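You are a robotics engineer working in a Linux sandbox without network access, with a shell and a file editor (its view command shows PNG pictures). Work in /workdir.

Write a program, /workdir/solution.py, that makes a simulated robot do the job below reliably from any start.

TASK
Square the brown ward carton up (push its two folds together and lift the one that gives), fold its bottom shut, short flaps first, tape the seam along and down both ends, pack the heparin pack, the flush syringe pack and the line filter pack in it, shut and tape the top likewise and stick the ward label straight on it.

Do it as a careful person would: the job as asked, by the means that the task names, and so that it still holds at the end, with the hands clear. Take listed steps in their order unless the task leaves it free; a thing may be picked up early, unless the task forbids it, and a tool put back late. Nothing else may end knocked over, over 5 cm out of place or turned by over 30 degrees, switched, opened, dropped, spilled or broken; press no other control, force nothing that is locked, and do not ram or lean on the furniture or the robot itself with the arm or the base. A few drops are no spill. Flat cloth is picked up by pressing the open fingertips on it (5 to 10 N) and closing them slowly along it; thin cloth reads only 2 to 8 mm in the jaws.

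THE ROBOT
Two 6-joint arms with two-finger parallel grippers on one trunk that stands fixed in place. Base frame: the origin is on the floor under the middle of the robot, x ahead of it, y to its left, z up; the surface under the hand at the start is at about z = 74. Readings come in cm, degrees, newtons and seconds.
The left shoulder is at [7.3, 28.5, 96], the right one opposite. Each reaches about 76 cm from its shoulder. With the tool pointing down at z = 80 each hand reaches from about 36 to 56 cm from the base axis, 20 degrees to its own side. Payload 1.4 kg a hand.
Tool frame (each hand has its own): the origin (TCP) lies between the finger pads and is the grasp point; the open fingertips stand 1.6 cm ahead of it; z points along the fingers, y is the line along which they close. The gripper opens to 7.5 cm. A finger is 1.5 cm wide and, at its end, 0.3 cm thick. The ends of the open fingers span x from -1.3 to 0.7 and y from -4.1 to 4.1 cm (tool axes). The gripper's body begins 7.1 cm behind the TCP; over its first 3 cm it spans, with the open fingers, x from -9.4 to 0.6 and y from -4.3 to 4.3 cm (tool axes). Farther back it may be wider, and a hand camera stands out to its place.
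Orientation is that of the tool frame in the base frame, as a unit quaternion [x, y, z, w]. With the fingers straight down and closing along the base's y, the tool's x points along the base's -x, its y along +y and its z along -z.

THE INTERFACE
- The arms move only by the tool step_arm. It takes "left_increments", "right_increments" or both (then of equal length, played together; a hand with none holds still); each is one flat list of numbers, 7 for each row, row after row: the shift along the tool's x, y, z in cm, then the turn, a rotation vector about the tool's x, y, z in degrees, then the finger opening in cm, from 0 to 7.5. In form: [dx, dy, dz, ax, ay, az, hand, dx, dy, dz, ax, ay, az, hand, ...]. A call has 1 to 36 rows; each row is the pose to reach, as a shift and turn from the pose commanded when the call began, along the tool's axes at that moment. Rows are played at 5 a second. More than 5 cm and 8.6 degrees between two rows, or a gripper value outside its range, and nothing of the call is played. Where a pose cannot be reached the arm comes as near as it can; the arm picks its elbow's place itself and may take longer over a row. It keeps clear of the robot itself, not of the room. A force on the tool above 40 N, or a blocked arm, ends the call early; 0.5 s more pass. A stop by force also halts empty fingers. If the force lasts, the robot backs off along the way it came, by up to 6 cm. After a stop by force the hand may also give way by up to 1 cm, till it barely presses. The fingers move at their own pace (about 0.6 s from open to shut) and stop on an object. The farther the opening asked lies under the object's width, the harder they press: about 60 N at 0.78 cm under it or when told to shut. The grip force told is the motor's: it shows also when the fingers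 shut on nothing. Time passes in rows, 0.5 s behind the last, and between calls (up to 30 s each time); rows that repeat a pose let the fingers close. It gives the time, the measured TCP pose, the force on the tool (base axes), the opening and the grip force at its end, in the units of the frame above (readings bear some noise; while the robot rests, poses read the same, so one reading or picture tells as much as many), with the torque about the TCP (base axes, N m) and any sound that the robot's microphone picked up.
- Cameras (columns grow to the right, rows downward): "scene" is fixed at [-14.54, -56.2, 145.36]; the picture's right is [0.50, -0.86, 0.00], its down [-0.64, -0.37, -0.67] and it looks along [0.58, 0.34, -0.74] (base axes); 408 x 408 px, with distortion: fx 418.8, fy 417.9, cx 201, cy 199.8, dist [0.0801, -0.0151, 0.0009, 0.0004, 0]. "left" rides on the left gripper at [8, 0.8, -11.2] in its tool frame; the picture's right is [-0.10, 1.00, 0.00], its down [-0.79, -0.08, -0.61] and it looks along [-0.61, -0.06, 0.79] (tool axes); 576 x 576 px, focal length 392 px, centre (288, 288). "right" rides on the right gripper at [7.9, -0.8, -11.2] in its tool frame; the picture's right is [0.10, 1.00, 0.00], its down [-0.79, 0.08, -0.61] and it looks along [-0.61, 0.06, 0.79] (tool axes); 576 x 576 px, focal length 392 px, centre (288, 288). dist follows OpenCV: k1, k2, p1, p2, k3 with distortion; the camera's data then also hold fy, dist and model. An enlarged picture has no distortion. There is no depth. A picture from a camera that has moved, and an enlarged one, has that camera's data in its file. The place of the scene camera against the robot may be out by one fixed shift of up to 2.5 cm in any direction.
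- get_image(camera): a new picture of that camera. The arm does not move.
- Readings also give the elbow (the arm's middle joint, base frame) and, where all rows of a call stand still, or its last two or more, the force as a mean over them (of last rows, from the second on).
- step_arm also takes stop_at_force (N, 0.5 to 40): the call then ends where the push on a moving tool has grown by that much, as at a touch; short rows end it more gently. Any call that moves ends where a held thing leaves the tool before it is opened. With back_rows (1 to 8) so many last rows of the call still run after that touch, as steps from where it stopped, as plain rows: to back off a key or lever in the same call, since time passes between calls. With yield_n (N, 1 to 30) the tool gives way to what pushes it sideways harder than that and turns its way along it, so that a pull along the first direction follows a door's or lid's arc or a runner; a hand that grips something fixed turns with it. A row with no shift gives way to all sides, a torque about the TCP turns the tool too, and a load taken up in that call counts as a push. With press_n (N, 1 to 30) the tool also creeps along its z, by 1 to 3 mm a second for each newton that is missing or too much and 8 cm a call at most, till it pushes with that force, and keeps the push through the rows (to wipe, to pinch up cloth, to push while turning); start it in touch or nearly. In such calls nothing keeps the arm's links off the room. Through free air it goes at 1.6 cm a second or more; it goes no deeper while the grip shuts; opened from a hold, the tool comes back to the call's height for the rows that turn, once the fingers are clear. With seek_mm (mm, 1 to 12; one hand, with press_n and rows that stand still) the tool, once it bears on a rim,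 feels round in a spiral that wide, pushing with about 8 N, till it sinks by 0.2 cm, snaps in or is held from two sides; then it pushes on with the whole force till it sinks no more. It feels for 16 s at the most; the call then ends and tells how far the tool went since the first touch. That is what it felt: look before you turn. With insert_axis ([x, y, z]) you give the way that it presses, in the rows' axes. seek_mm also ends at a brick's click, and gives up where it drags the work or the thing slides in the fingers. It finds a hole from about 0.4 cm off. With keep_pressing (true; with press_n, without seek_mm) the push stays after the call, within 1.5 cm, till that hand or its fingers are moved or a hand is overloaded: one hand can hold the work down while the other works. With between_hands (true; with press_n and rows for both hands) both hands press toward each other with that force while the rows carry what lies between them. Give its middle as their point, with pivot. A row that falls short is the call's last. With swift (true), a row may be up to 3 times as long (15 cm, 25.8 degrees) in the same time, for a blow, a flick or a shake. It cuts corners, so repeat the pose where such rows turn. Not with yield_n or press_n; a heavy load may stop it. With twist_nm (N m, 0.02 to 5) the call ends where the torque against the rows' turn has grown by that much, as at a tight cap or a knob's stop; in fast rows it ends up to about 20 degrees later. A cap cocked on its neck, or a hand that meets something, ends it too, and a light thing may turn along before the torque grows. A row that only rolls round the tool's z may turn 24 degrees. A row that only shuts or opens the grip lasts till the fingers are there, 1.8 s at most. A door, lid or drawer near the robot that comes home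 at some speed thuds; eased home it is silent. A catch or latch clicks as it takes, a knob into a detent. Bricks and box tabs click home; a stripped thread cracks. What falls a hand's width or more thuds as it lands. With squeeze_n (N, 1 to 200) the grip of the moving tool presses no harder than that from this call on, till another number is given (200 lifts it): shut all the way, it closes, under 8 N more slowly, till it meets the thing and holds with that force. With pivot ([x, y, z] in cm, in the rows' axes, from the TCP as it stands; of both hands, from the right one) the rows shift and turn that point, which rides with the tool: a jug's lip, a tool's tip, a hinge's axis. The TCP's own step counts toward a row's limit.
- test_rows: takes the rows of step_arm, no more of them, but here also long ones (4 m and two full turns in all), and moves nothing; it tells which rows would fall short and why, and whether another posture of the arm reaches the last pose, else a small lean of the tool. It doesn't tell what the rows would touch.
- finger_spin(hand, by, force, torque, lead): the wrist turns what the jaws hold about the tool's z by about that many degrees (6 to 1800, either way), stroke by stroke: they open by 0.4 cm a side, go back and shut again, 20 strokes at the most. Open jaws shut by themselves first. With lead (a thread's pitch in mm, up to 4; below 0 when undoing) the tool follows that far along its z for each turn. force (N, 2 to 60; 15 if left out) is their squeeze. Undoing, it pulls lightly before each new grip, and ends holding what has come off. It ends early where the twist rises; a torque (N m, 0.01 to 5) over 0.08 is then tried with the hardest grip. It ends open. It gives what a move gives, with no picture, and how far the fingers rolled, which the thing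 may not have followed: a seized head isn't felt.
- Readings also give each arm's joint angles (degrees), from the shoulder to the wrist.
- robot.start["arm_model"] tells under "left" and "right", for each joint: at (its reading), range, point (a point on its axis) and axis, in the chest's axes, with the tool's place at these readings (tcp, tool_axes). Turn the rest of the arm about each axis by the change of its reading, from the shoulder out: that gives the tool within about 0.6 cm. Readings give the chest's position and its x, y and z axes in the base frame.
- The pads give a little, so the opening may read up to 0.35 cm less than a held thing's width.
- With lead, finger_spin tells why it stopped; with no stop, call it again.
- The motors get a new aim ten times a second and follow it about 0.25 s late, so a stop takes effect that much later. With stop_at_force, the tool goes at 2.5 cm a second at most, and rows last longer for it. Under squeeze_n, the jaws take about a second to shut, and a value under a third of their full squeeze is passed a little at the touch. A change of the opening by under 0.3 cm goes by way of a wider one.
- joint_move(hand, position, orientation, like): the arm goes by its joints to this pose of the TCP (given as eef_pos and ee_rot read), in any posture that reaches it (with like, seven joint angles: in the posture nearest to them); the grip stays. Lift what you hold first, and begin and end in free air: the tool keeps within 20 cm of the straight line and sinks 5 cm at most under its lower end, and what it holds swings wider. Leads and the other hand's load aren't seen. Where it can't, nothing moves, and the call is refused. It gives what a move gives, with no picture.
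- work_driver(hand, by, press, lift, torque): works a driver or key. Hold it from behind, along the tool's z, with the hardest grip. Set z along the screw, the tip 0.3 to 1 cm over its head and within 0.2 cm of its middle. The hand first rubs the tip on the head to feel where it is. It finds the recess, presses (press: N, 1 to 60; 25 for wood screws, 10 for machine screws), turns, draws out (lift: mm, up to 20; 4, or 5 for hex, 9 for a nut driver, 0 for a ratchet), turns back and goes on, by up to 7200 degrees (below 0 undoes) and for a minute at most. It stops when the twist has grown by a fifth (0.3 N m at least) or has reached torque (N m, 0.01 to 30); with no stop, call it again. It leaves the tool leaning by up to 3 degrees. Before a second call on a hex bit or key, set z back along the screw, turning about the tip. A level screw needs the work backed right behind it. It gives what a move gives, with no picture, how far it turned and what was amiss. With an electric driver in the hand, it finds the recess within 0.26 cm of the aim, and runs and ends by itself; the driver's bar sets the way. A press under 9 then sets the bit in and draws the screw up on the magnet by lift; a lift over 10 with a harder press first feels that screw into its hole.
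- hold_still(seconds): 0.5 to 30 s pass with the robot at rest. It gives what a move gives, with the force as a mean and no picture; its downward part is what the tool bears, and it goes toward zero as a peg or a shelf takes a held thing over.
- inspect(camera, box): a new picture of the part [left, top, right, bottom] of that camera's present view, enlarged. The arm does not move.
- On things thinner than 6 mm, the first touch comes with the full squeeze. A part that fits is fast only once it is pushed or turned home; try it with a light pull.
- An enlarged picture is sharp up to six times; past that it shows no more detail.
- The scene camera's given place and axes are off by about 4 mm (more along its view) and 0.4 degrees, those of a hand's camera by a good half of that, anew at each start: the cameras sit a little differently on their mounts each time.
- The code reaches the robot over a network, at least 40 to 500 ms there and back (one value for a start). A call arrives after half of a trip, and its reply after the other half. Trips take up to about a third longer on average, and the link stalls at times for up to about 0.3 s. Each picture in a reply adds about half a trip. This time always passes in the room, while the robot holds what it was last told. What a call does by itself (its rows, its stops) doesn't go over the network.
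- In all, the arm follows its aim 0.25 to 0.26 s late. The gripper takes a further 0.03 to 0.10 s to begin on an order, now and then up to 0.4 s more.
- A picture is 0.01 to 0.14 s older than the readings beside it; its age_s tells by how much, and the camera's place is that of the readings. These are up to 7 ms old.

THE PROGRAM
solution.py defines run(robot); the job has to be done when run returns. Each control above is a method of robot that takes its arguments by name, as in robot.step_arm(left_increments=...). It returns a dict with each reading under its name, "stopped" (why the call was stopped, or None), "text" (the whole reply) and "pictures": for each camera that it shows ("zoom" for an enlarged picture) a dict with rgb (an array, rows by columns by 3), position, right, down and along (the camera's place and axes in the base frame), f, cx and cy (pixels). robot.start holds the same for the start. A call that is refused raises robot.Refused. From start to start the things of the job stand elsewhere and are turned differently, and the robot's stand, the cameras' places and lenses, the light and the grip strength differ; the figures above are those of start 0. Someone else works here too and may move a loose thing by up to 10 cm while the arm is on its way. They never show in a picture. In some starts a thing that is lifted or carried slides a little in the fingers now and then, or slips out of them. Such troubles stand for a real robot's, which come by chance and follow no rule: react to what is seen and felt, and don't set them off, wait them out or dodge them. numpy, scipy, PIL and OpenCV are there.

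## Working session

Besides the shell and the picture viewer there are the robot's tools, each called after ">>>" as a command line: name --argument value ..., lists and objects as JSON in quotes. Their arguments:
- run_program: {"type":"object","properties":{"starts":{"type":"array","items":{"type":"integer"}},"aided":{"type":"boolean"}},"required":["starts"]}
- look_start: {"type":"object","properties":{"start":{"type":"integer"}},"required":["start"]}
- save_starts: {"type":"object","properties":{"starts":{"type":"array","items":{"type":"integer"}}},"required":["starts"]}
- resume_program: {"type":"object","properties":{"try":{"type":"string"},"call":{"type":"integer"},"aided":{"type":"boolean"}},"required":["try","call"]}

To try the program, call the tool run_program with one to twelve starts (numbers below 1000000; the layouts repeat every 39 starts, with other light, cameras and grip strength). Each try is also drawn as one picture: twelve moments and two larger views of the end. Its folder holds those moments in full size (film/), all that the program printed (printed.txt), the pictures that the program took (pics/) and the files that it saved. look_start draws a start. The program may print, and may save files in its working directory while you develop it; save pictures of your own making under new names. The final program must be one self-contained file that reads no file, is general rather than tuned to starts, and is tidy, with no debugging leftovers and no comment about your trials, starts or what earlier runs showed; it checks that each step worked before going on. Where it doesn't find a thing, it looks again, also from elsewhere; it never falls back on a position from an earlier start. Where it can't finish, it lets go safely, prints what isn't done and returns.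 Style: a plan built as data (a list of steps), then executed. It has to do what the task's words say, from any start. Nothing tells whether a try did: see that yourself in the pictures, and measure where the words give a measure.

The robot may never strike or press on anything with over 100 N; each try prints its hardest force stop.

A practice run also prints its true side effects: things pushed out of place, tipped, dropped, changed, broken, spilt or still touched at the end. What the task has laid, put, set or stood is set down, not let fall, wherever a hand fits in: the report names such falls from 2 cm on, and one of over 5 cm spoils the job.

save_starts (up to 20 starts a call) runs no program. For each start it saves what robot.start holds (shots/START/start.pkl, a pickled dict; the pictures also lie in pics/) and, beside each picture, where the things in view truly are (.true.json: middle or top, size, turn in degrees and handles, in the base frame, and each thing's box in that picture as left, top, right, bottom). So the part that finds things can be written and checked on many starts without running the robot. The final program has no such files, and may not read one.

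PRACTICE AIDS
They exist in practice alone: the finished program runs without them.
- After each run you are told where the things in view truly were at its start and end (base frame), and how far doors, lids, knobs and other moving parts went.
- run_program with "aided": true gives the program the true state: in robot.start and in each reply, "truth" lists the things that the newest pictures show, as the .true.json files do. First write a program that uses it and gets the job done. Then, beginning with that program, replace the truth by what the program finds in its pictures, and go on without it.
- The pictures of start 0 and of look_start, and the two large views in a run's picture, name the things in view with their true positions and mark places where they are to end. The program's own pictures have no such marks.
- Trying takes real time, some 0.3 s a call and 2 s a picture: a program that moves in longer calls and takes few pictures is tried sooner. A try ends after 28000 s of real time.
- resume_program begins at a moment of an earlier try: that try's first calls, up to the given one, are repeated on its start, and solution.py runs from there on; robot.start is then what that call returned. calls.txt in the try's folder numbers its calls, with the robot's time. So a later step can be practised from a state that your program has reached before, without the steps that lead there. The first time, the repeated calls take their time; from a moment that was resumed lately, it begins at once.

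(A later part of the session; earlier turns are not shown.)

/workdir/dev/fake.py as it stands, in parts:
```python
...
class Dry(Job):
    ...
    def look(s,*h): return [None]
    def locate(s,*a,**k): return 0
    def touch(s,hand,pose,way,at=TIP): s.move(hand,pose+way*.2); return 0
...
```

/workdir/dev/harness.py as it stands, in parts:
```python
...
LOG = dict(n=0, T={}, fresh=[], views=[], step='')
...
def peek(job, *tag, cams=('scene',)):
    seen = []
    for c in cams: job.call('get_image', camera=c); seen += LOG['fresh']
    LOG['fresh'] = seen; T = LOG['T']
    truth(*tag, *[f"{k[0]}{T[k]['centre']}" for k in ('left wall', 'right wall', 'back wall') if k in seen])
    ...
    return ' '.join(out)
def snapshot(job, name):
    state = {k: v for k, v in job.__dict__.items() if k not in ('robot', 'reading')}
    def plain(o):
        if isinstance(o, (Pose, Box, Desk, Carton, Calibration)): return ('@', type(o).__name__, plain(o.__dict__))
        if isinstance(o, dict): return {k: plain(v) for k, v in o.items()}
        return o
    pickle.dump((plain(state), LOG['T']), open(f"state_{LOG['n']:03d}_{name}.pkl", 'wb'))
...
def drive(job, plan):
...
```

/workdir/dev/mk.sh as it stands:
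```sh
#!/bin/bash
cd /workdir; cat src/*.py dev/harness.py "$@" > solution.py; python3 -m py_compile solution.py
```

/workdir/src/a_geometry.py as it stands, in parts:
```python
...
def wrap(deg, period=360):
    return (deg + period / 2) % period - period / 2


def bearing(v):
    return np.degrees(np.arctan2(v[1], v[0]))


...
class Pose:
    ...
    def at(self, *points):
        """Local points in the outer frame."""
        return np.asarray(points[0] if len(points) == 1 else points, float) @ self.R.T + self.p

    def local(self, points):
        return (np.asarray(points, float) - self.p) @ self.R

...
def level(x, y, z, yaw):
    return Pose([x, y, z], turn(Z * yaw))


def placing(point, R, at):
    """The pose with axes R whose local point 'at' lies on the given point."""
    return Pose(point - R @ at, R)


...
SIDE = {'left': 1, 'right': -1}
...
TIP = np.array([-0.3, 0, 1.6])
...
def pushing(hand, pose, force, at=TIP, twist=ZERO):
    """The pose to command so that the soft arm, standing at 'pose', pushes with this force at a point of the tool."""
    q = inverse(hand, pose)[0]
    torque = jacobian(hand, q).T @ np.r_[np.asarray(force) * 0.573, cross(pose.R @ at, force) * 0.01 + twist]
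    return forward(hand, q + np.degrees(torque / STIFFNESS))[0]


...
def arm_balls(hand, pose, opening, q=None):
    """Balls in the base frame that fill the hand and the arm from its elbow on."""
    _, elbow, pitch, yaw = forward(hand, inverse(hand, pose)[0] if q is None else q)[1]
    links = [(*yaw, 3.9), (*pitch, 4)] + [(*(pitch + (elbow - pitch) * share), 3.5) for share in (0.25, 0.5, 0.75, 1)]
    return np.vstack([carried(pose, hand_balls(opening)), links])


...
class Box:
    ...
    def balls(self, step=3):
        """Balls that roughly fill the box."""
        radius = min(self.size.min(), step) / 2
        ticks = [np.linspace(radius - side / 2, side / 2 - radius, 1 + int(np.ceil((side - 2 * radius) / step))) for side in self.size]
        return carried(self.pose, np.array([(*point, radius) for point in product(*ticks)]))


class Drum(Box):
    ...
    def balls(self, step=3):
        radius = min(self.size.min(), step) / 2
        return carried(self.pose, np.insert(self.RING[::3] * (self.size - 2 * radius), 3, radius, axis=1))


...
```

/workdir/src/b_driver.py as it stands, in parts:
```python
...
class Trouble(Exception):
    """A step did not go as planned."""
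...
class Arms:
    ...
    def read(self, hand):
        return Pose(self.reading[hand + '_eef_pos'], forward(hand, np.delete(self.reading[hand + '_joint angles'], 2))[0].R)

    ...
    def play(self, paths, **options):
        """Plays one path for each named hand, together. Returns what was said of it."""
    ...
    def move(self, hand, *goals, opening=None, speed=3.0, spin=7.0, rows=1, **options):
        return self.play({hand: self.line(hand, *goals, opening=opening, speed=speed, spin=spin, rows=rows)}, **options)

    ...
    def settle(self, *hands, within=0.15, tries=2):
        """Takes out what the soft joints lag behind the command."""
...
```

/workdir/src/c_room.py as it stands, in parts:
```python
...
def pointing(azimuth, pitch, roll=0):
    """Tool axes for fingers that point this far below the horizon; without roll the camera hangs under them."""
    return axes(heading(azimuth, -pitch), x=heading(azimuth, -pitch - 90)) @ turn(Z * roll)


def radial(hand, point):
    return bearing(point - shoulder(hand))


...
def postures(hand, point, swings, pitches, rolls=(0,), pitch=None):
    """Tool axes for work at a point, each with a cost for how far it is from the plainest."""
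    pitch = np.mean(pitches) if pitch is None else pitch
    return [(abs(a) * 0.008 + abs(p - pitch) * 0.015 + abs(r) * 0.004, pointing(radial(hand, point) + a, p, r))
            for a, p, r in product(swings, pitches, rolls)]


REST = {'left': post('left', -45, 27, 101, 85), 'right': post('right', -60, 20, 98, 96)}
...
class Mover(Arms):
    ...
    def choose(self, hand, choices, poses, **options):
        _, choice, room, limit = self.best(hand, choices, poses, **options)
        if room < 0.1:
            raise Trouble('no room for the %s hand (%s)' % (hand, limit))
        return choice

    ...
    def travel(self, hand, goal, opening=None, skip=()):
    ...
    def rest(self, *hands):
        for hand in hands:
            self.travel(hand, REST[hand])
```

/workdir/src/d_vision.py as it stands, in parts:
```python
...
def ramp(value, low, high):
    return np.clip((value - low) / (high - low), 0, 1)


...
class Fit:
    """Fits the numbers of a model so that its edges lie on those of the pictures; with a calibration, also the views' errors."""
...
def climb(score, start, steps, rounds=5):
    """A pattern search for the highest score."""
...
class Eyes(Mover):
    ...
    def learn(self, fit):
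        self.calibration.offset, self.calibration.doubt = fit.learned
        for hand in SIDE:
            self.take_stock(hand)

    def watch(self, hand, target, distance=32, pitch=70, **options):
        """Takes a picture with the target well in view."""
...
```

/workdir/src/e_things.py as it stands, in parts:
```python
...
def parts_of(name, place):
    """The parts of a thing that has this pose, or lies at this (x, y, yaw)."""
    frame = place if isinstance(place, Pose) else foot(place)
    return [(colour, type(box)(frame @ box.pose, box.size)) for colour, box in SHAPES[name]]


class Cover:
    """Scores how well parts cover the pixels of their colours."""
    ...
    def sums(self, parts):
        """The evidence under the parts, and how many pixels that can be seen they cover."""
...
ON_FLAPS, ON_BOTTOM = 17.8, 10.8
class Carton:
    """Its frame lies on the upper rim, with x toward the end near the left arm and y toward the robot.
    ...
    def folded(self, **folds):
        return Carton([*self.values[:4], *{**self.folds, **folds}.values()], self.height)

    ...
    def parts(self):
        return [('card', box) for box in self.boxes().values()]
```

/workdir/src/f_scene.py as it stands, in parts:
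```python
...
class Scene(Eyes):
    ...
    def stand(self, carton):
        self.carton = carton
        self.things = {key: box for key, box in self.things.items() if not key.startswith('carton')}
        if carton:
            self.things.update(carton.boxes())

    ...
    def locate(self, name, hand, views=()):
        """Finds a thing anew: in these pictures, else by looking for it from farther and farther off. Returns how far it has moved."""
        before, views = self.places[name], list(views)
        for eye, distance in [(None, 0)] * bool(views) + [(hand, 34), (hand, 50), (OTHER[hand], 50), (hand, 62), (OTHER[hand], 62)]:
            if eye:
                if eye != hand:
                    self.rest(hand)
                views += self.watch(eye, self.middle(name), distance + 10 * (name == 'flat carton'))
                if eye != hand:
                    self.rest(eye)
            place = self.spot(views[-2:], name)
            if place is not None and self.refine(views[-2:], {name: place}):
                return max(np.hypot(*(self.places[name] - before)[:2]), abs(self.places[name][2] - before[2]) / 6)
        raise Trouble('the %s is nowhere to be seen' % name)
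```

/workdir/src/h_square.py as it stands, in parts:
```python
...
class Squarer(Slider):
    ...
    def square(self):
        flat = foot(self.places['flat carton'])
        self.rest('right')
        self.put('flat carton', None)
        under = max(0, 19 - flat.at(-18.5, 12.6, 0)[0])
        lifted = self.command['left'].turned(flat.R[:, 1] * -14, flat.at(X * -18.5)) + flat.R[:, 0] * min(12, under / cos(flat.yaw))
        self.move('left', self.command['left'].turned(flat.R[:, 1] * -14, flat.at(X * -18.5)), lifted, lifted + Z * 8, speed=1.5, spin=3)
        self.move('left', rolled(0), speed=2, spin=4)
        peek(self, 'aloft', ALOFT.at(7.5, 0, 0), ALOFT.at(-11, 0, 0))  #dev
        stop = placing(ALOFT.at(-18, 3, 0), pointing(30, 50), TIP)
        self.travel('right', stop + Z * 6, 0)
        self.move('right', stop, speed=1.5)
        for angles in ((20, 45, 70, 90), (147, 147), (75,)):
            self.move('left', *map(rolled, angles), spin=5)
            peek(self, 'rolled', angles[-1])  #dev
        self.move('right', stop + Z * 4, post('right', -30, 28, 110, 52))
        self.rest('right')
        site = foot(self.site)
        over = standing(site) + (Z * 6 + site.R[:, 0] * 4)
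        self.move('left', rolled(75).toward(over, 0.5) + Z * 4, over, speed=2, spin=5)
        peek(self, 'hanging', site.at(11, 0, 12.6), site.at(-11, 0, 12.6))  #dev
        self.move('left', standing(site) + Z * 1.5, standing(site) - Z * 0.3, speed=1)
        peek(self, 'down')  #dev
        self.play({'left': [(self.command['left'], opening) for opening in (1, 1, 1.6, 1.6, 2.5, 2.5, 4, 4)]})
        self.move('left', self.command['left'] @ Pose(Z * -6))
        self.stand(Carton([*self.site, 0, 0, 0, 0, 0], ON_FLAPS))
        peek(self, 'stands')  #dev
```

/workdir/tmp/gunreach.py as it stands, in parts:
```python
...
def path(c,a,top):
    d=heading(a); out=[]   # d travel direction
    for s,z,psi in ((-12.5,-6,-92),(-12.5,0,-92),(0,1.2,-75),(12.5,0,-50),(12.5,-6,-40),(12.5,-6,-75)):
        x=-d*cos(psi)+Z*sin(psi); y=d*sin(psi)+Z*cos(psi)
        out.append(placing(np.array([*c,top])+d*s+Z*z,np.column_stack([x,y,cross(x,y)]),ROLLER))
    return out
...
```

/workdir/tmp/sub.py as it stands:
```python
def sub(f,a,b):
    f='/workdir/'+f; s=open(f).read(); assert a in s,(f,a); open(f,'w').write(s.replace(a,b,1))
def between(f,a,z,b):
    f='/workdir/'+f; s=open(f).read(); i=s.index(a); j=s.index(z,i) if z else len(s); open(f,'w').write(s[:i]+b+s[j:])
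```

```bash
cd /workdir; for r in 026 027 028 029 030 031 032 033; do echo "== $r"; cut -c1-150 runs/${r}_start22/printed.txt | head -14; done | cut -c1-150 | head -110
```

```text
== 026
# 6 (-70, 'press') [49.8, -38.0, 91.5] -71.0 88 [ 49.88 -37.84  76.21] [-1.19  0.55  8.61] [-0.21, 0.05, -0.07]
# 8 pull [47.6, -33.0, 91.5] -69.0 88 [ 47.71 -32.66  76.07] [ 1.  -0.9  8.4] [-0.55, -0.21, 0.0]
# 10 lift [46.9, -32.8, 93.8] -73.0 87 [ 47.27 -32.65  79.04] [ 1.8 -0.3 -3.4] [0.18, 0.1, -0.02]
# 15 (-40, 'press') [47.2, -31.5, 89.0] -67.0 88 [ 50.63 -38.35  75.51] [-0.49  1.53  6.99] [-0.93, -0.52, 0.03]
# 17 pull [44.9, -26.6, 88.9] -67.0 88 [ 48.46 -33.1   75.46] [ 0.9 -1.4  5. ] [-1.15, -0.59, 0.06]
# 19 lift [44.7, -26.1, 91.8] -66.0 88 [ 48.55 -32.81  78.86] [ 0.6 -0.6 -4.5] [0.27, 0.07, -0.04]
# 24 (-100, 'press') [53.6, -45.7, 90.1] 140.0 88 [ 50.98 -39.54  76.85] [-0.27  0.27  2.66] [0.4, 0.18, 0.0]
# 26 pull [50.8, -39.5, 89.9] 129.0 88 [ 47.87 -32.76  76.87] [ 2.2 -1.1  5.4] [0.43, 0.04, -0.03]
# 28 lift [51.1, -39.8, 93.0] 126.0 89 [ 48.61 -33.06  80.18] [ 0.4 -1.6 -4.3] [0.09, 0.03, -0.02]
== 027
(np.float64(4.0), 'crossbar')
#10 [ 0.68 -1.05  0.07] [-1.3  0.6  0.9] lw=2
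#13 [ 1.37 -2.16  0.05] [-1.8  1.4  0.8] lw=2
#16 [ 2.05 -3.39  0.05] [-1.3  1.8  0.9] lw=2
#24 pinched 0.0 lbf=-1 lw=2
#26 up [52.6, -30.2, 74.2] -137.0 0 lbf=-1 lw=2
#29 air [-0.01, -0.03, 0.01] [ 55.34 -10.29  99.57] [52.6, -30.2, 74.2] -137.0 0 lbf=-1 lw=2
[55.1, -27.8, 74.8] [41.6, -40.5, 75.1] [ 43.45 -24.46  99.57]
#34 20 [0.01, 0.02, 0.03] [-0.6  0.   1.1] [52.6, -30.2, 74.2] -137.0 0 lbf=-1 lw=2
#36 45 [0.03, 0.03, 0.04] [ 1.1 -1.1  0.2] [52.6, -30.2, 74.2] -137.0 0 lbf=-1 lw=2
#38 70 [-0.01, -0.01, -0.02] [ 0.6 -0.5  0.3] [52.6, -30.2, 74.2] -137.0 0 lbf=-1 lw=2
#40 90 [0.03, 0.0, 0.02] [0.3 0.2 0.4] [52.6, -30.2, 74.2] -137.0 0 lbf=-1 lw=2
#42 110 [0.01, 0.01, 0.02] [ 0.7 -0.1  0.5] [52.6, -30.2, 74.2] -137.0 0 lbf=-1 lw=2
#48 relaxed lbf=-1 lw=2
== 028
(np.float64(4.0), 'crossbar')
[-0.5 -1.7 12.3]
#12 [ 0.69 -1.1   0.19] [-0.8 -0.1  0.6] lw=2
#15 [ 1.68 -1.93  0.03] [-7.9 10.3  6.2] lw=2
#18 [ 2.69 -2.91  0.05] [-9.6 12.7  8.7] [53.2, -29.2, 74.2] -134.0 0 lw=2
#27 pinched 0.01 lbf=-1 lw=2
== 029
74.17815333256075 [-6.8  6.6 12.4]
#10 [ 1.09 -0.87 -0.05] [-8.   6.5  8.3] [51.4, -27.7, 74.2] -133.0 0 lw=2
#12 8 [-3.6  3.   1.4] [51.4, -27.7, 74.2] -133.0 0 lw=2
#14 20 [-3.8  5.3 -0.7] [51.4, -27.8, 74.2] -134.0 0 lbf=-5 lw=2
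#16 35 [-3.6  5.8 -1.2] [51.8, -27.9, 74.2] -135.0 0 lbf=-6 lw=2
#18 48 [-3.6  7.7 -0.5] [52.5, -28.2, 74.2] -139.0 0 lbf=-6 lw=2
#21 pinched 0.81 lbf=-13 lw=2
#24 up ftf=1 lbf=-22 ltf=-1 lw=2
#27 air [0.17, 0.05, 0.0] [50.3, -13.8, 94.4] -145.0 29 ftf=1 lbf=-8 ltf=-1 lw=7
[53.5, -12.3, 95.6] [54.33 -9.45 99.64] [38.6, -23.2, 96.1] [ 42.44 -23.62  99.64]
#32 20 [0.29, -0.02, -0.09] [ 1.2 -0.1  1.2] [48.2, -14.2, 92.3] -145.0 30 lbf=-5 ltf=-1 lw=12 rw=12
#34 45 [0.33, -0.07, -0.03] [0.3 0.2 1.5] [43.9, -15.4, 88.2] -153.0 22 lbf=-3 ltf=-1 lw=39 rw=39
#36 70 [0.33, -0.1, -0.07] [ 0.4 -0.3  0.4] [39.7, -18.9, 84.9] -157.0 9 ftf=1 lbf=-3 ltf=-1 lw=70 rw=70
#38 90 [0.38, -0.12, -0.11] [1.3 0.9 1.1] [36.5, -22.6, 83.9] -157.0 4 ftf=1 lbf=-2 ltf=-1 lw=95 rw=95
== 030
#2 over [35.9, -26.2, 84.9] -152.0 14 ftf=1 lbf=-2 ltf=-1 lw=115 rtf=1 rw=115
#5 relaxed [42.1, -19.7, 82.2] -153.0 24 lbf=-7 ltf=-1 lw=98 rtf=1 rw=98
(array([44.9 , 35.73, 62.29, 54.88, 91.22, 76.46]), np.float64(33.11972598180364)) (array([44.9 , 38.26, 48.87, 65.78, 91.22, 76.46]), np.float64(19.2
#9 hang [38.7, -11.6, 89.7] [ 38.5  -14.47  86.6 ] [40.8, -22.7, 90.9] -39.0 84 lbf=-16 ltf=-1 lw=71 rw=71
#11 low [40.6, -15.2, 87.8] [-0.9  2.9  3. ] [43.1, -26.3, 87.8] -37.0 83 ftf=5 lbf=-26 ltf=-1 lw=71
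#13 down [41.0, -16.5, 87.6] [1.3 0.3 6.6] [43.8, -27.5, 86.7] -36.0 82 ftf=10 lbf=-34 ltf=-1 lw=71
#21 free [41.9, -24.8, 86.9] -33.0 90 ftf=1 lbf=-14 ltf=-1 lw=67 rw=67
back wall [54.5, -16.1, 86.9] [63.7, -22.2, 86.9] [0.0, 0.0, 1.0]
left bottom flap [38.3, -13.6, 95.5] [38.8, -14.4, 91.8] [0.83, 0.56, 0.0]
back top flap [54.5, -16.1, 77.8] [54.5, -16.1, 81.6] [-0.84, 0.54, 0.0]
back bottom flap [54.5, -16.1, 96.0] [54.5, -16.1, 92.2] [0.84, -0.54, 0.0]
right wall [57.6, -26.5, 86.9] [51.3, -30.6, 86.9] [0.0, 0.0, 1.0]
right top flap [35.5, -33.5, 84.6] [33.6, -30.1, 84.8] [-0.21, -0.18, 0.96]
left wall [38.8, -14.4, 86.9] [45.1, -10.3, 86.9] [0.0, 0.0, 1.0]
== 031
#2 over 115 [0.28, -0.11, -0.1] [33.2, -25.5, 84.9] -151.0 2 ftf=1 lbf=-3 ltf=-1 lw=112 rtf=1 rw=112
#5 relaxed [42.8, -21.1, 81.6] -152.0 23 ftf=1 lbf=-8 ltf=-1 lw=96 rtf=1 rw=96
#7 half [39.5, -21.9, 93.7] -107.0 33 ftf=1 lbf=-13 ltf=-1 lw=93 rtf=1 rw=93
#9 hang [41.1, -18.1, 92.8] -27.0 85 ftf=1 lbf=-17 ltf=-1 lw=69 rw=69
#14 over 115 [0.27, -0.03, -0.05] [34.4, -25.9, 84.9] -146.0 4 ftf=1 lbf=-7 ltf=-1 lw=113 rtf=1 rw=113
#17 relaxed [43.4, -20.9, 80.6] -151.0 29 ftf=1 lbf=-8 ltf=-1 lw=102 rtf=1 rw=102
#19 half [38.4, -21.8, 92.2] -111.0 30 ftf=1 lbf=-13 ltf=-1 lw=101 rtf=1 rw=101
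#21 hang [40.0, -19.4, 92.5] -35.0 83 ftf=1 lbf=-17 ltf=-1 lw=77 rw=77
#25 over 135 [0.28, -0.03, -0.1] [31.0, -28.3, 87.3] -144.0 7 ftf=1 lbf=-8 ltf=-1 lw=130 rtf=1 rw=130
#28 relaxed [43.8, -20.8, 80.1] -149.0 32 ftf=1 lbf=-10 ltf=-1 lw=104 rtf=1 rw=104
#30 half [38.0, -21.6, 91.4] -113.0 30 ftf=1 lbf=-13 ltf=-1 lw=104 rtf=1 rw=104
#32 hang [38.6, -20.9, 92.3] -46.0 82 ftf=1 lbf=-17 ltf=-1 lw=87 rw=87
#36 over 155 [0.63, -0.21, -0.25] [29.8, -30.7, 89.2] -133.0 25 ftf=1 lbf=-17 lw=135 rtf=1 rw=135
#39 relaxed [44.0, -20.7, 80.0] -149.0 32 ftf=1 lbf=-10 ltf=-1 lw=104 rtf=1 rw=104
== 032
#3 down [-0.4  3.5  9.4] [37.6, -31.4, 86.2] -53.0 80 ftf=14 lbf=-28 ltf=-2 lw=87 rw=86
#11 free [37.3, -29.1, 86.9] -47.0 90 ftf=1 lbf=-11 ltf=-1 lw=86
[ 43.3 -24.3  91.8] 131.49646750319346
left (0, -15, 45, 0) 2.1 carton right flap
right (2, 60, 55, -30) 0.5 carton right flap
#16 24 [-3.5  2.5  1.4] [ 5.4 -3.5 -0.7] [37.6, -30.0, 86.9] -41.0 90 lbf=19 ltf=-1 lw=85 rbf=17 rtf=1 rw=85
#18 60 [-3.4  6.   3.7] [ 3.5 -3.2  4.4] [37.7, -30.1, 86.9] -41.0 90 bbf=-2 fbf=-2 lbf=52 ltf=-1 lw=85 rbf=47 rtf=1 rw=85
#20 128 [ 2.3 -2.3  2.5] [-0.9  1.3  2.7] [38.4, -30.4, 86.9] -40.0 90 bbf=-2 btf=2 fbf=-2 lbf=118 ltf=-1 lw=87 rbf=122 rtf=1 rw=87
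#24 dwelt [38.4, -30.4, 86.9] -40.0 90 bbf=-2 btf=2 fbf=-2 ftf=-1 lbf=118 ltf=-1 lw=87 rbf=123 rtf=1 rw=87
#28 off [38.3, -30.4, 86.9] -40.0 90 bbf=-2 btf=2 fbf=-2 ftf=-1 lbf=69 ltf=-1 lw=87 rbf=72 rtf=1 rw=87
[ 43.55 -24.75  91.8 ] 138.87284969947274
right (0, -15, 35, 0) 6.2 reach
#33 24 [ 0.2 -0.1  0. ] [-1.2 -0.6 -1.6] [39.7, -28.8, 86.9] -40.0 90 bbf=-1 ftf=-1 lbf=69 ltf=-1 lw=87 rbf=72 rtf=1 rw=87
#35 60 [ 0.8  0.1 -1.1] [ 0.  -1.1  0.8] [41.3, -26.9, 86.9] -42.0 90 bbf=-1 fbf=1 ftf=-1 lbf=69 ltf=-1 lw=88 rbf=72 rtf=1 rw=88
== 033
[ 43.1  -24.92  91.8 ] 137.0592233067966
left (8, 15, 25, 0) 12.2 reach
right (-2, 0, 55, 0) 3.6 arm
#8 24 [2.7 4.6 2.3] [-5.1 -6.   7.5] [38.5, -30.7, 86.9] -42.0 90 bbf=7 fbf=8 ftf=-1 lbf=70 ltf=-1 lw=90 rbf=72 rw=90
#10 60 [ 7.3 14.2  6.4] [-14.3 -10.6  25.9] [41.1, -31.1, 86.9] -37.0 90 bbf=8 fbf=9 ftf=-6 lbf=70 ltf=-1 lw=90 rbf=73 rw=90
#12 88 [ 6.  18.6 10.5] [-16.7 -15.1  31.2] [44.0, -31.5, 86.8] -29.0 91 bbf=8 fbf=9 ftf=-11 lbf=70 ltf=-1 lw=90 rbf=73 rw=90
#16 dwelt [44.0, -31.5, 86.8] -29.0 91 bbf=8 fbf=9 ftf=-11 lbf=71 ltf=-1 lw=90 rbf=74 rw=90
#20 off [38.0, -30.7, 88.6] -23.0 97 bbf=1 fbf=2 ftf=-1 lbf=69 ltf=-1 lw=88 rbf=72
[ 41.4  -23.15  92.47] 156.52296782572083
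[ 33.1 -51.4  76.9] 29.999999999999996
#42 ready [ 57.  -30.7 108.2] [ 56.85 -30.43 108.46] [37.3, -29.1, 86.9] -31.0 90 bbf=1 btf=8 fbf=1 ftf=-1 lbf=69 ltf=-1 lw=88 rbf=72 rtf=1 rw=88
#47 shut [ 0.5 -2.1  2.9] [37.3, -29.1, 86.9] -32.0 90 bbf=1 btf=8 fbf=1 lbf=90 ltf=-1 lw=88 rbf=72 rw=88
#51 pressed [-0.6  2.3  0.3] [ 8.73 -0.96 -1.44] [29.0, -21.4, 86.9] -33.0 93 bbf=1 fbf=1 lbf=69 ltf=-1 lw=88 rbf=72 rw=88
```

```bash
cd /workdir && cat > src/i_fold.py <<'E'


# ---------------------------------------------------------------- folding flaps

FOLD_RADIUS = 5.6
CREASE_FORCE = {'near': 4, 'far': 4, 'inner': 7, 'outer': 7}


class Folder(Squarer):
    def fold_poses(self, wall, choice, folds):
        along, R = choice
        return [placing(self.carton.flap(wall, fold).at(0.4, along, FOLD_RADIUS), R, TIP) for fold in folds]

    def fold_choice(self, hand, wall, last, lean, alongs=(0, -2, 2), **options):
        """Where and how the shut fingertips can follow a flap; lean tells how far they should point into the carton."""
        hinge, first = self.carton.hinge(wall), self.carton.folds[wall] - 25
        choices = [(cost * 0.4 + abs(R[:, 2] @ hinge.R[:, 0] + lean) * 2 + abs(along - alongs[0]) * 0.1, (along, R)) for along in alongs
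                   for cost, R in postures(hand, hinge.p, range(-60, 61, 15), range(25, 96, 10), range(-90, 91, 30))]
        return self.choose(hand, choices, lambda choice: self.fold_poses(wall, choice, np.linspace(first, last, 4)),
                           opening=0, skip=(wall + ' flap',), enough=1.5, **options)

    def crease_force(self, wall, fold):
        return self.carton.flap(wall, fold).R[:, 0] * -CREASE_FORCE[wall] * ramp(fold - self.carton.folds[wall], 0, 25)

    def fold(self, pushes, holder=None):
        """Each hand bends its (wall, choice, last angle) and lets it spring back. Returns the least share of its way that a flap went.

        A holder is the left hand's pose on the carton; it takes up the push."""
        folds = {hand: np.linspace(self.carton.folds[wall] - 25, last, 30) for hand, (wall, _, last) in pushes.items()}
        poses = {hand: self.fold_poses(wall, choice, folds[hand]) for hand, (wall, choice, _) in pushes.items()}
        paths = {}
        for hand, (wall, _, _) in pushes.items():
            self.travel(hand, poses[hand][0], 0)
            forces = [self.crease_force(wall, fold) for fold in folds[hand]]
            paths[hand] = [(pushing(hand, pose, force), 0) for pose, force in zip(poses[hand], forces)]
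            if holder:
                paths['left'] = [(pushing('left', holder, force * [-0.6, -0.6, 0] - Z * 18), 0) for force in forces]
        self.settle(*pushes, tries=1)
        self.play({hand: path + path[-1:] * 3 for hand, path in paths.items()})
        reached = {}
        for hand, (wall, _, _) in pushes.items():
            x, _, z = self.carton.hinge(wall).local(self.pose(hand).at(TIP))
            reached[wall] = bearing([z, -x]) + 4
        peek(self, 'bent', {k: round(v) for k, v in reached.items()})  #dev
        back = {hand: [(pose, 0) for pose in path[:12:-2]] for hand, path in poses.items()}
        self.play({**{hand: path[::-3] for hand, path in paths.items()},
                   **{hand: path + [(path[-1][0] + self.carton.flap(pushes[hand][0], 30).R[:, 0] * 3 + Z * 2, 0)] for hand, path in back.items()}})
        self.stand(self.carton.folded(**{wall: max(self.carton.folds[wall], 0.7 * angle - 13.5) for wall, angle in reached.items()}))
        return reached

    def fold_short_flaps(self):
        """Both hands fold the short flaps in together, so that the light carton stays where it is."""
        for _ in range(3):
            self.clear_view()
            left = self.fold_choice('left', 'near', 108, 0.6, other=self.balls('right', REST['right']))
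            hands = np.vstack([arm_balls('left', pose, 0) for pose in self.fold_poses('near', left, (40, 80, 108))])
            self.fold({'left': ('near', left, 108), 'right': ('far', self.fold_choice('right', 'far', 108, 0.45, other=hands), 108)})
            self.find_carton()
            if min(self.carton.folds['near'], self.carton.folds['far']) > 40:
                return
        raise Trouble('the short flaps do not fold')

    def crease_short_flaps(self, last):
        """Bends them down into the carton, so that they stay nearly level."""
        self.rest('left')
        for wall in ('far', 'near'):
            self.fold({'right': (wall, self.fold_choice('right', wall, last, -0.15), last)})
        self.find_carton()

    def hold_down(self, spots, pitch, other, force=18):
        """The left hand's shut fingertips press on the carton, at one of these spots. Returns their pose."""
        frame = self.carton.frame
        choices = [(cost + 0.15 * k, placing(frame.at(spot), R, TIP)) for k, spot in enumerate(spots)
                   for cost, R in postures('left', frame.p, range(-60, 31, 10), range(20, 71, 10), range(-90, 91, 30), pitch)]
        pose = self.choose('left', choices, lambda pose: [pose + Z * 1.2], opening=0, skip=('near',), other=other, enough=1.3)
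        self.travel('left', pose + Z * 2.5 - pose.R[:, 2] * 1.5, 0)
        self.settle('left', tries=1)
        self.move('left', pose + Z * 0.5, pushing('left', pose, -Z * force), speed=0.8)
        return pose

    def let_go(self, hand, pose):
        self.move(hand, pose + Z, pose + Z * 2.5 - pose.R[:, 2] * 3, speed=1.2)

    def fold_long_flap(self, wall):
        """The left hand holds the carton by its near end while the right one folds the flap. Returns how far it went."""
        side, lean = (1, 0.2) if wall == 'outer' else (-1, 0.6)
        self.clear_view()
        expected = arm_balls('left', placing(self.carton.frame.at(10, 2.6 * side, 0.4), pointing(radial('left', self.carton.frame.p), 40), TIP), 0)
        choice = self.fold_choice('right', wall, 88, lean, [x * side for x in (6, 4, 2, 0)], other=expected)
        hands = np.vstack([arm_balls('right', pose, 0) for pose in self.fold_poses(wall, choice, (-25, 30, 60, 88))])
        holder = self.hold_down([(10, 2.6 * side, 0.3), (10, 4 * side, 0.3)], 40, hands)
        reached = self.fold({'right': (wall, choice, 88)}, holder)[wall]
        self.let_go('left', holder)
        self.find_carton()
        return reached

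    def fold_long_flaps(self, crease):
        for wall in ('outer', 'inner'):
            for more in (4, 8, None):
                if self.fold_long_flap(wall) > 70 and self.carton.folds[wall] > 36:
                    break
                if more is None:
                    raise Trouble('the %s flap does not fold' % wall)
                if self.carton.folds['outer'] < 25:
                    self.crease_short_flaps(crease + more)
E
python3 - <<'E'
exec(open('/workdir/tmp/sub.py').read())
sub('src/f_scene.py','''        raise Trouble('the %s is nowhere to be seen' % name)
''','''        raise Trouble('the %s is nowhere to be seen' % name)

    def fit_carton(self, views, loose):
        """Fits the standing carton to the pictures; loose is how far its flaps may be from where they are expected."""
        guess, height = self.carton.values, self.carton.height
        spread = np.array([5, 5, 15, 1 + loose / 3] + [0.5 + loose] * 4)
        screens = [box for name in self.places for _, box in parts_of(name, self.places[name]) if type(box) is Box]
        cover = Cover(views, ['card'], screens=screens)

        def score(values):
            return cover.sums(Carton(values, height).parts())[0] - 8 * (((values - guess) / spread) ** 2).sum()

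        _, values = max((climb(score, guess + step, (3, 3, 10, 0, 0, 0, 0, 0), 2) for step in np.outer((0, -15, 15), np.eye(8)[2])), key=lambda pair: pair[0])
        for flap in np.eye(8)[4:]:
            values = max((values + flap * step for step in range(-70, 71, 10)), key=score)
        _, values = climb(score, values, spread / 3, 2)
        fit = Fit(views, lambda values: Carton(values, height).parts(), guess, spread, self.calibration, screens=screens, start=values)
        print('   carton', fit.values.round(1), fit.count, round(fit.match, 2), carton_miss(fit.values))  #dev
        if fit.count < 50 or fit.match < 0.72 or max(fit.doubt[:3] / (1, 1, 2.5)) > 1:
            return False
        self.learn(fit)
        self.stand(Carton(fit.values, height))
        return True

    def find_carton(self, loose=15):
        """Looks at the standing carton with both hands, and from other places if that is not enough."""
        views = []
        for distance, pitch in ((44, 55), (36, 75), (52, 35)):
            for hand in SIDE:
                views += self.watch(hand, self.carton.frame.at(0, 0, -1), distance, pitch)
            if self.fit_carton(views[-4:], loose):
                return
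        raise Trouble('the carton is not standing where it was')
''')
s=open('/workdir/src/i_fold.py').read().replace("            self.clear_view()\n","").replace("        self.clear_view()\n",""); open('/workdir/src/i_fold.py','w').write(s)
sub('src/h_square.py',"""        self.stand(Carton([*self.site, 0, 0, 0, 0, 0], ON_FLAPS))
        peek(self, 'stands')  #dev
""","""        self.stand(Carton([*self.site, 0, -15, 0, 0, 0], ON_FLAPS))
        self.find_carton()
""")
sub('dev/harness.py',"def snapshot(",'''def carton_miss(v):
    T = LOG['T']; seen = set(k for d in LOG['views'][-2:] for k in d['fresh'])
    if not all(k in seen for k in ('left wall', 'right wall')): return ''
    a, b = np.array(T['left wall']['centre']), np.array(T['right wall']['centre'])
    return 'miss', np.r_[v[:2] - (a + b)[:2] / 2, wrap(v[2] - bearing(a - b), 180)].round(1), ' '.join(f"{''.join(w[0] for w in k.split())}={t['now']:.0f}" for k, t in sorted(T.items()) if 'now' in t and k in seen and k != 'back wall' and abs(t['now']) > 3)
def snapshot(''')
E
cat > dev/r1.py <<'E'
class Job(Folder): pass
STEPS_DEV=[('survey',),('make_room',),('take_flap',),('square',),('fold_short_flaps',),('crease_short_flaps',142),('fold_long_flaps',142)]
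def run(robot): drive(Job(robot),STEPS_DEV)
E
sed -i "s/    def locate(s,\*a,\*\*k): return 0/    def locate(s,*a,**k): return 0\n    def fit_carton(s,*a,**k): return True/" dev/fake.py; dev/mk.sh dev/r1.py; timeout 570 python3 dev/dry.py 2 4 13 27 33
```

```text
2 [ 41. -24. 108.] 71 9s 1  
4 [ 38.  -16.5 108. ] 72 9s 1  
13 [ 38. -15. 108.] 77 11s 2  fold:1491 r reach -0.1
27 [ 41.  -25.5 108. ] 65 9s 0  
33 [ 39.5 -21.  102. ] 71 10s 1  
```

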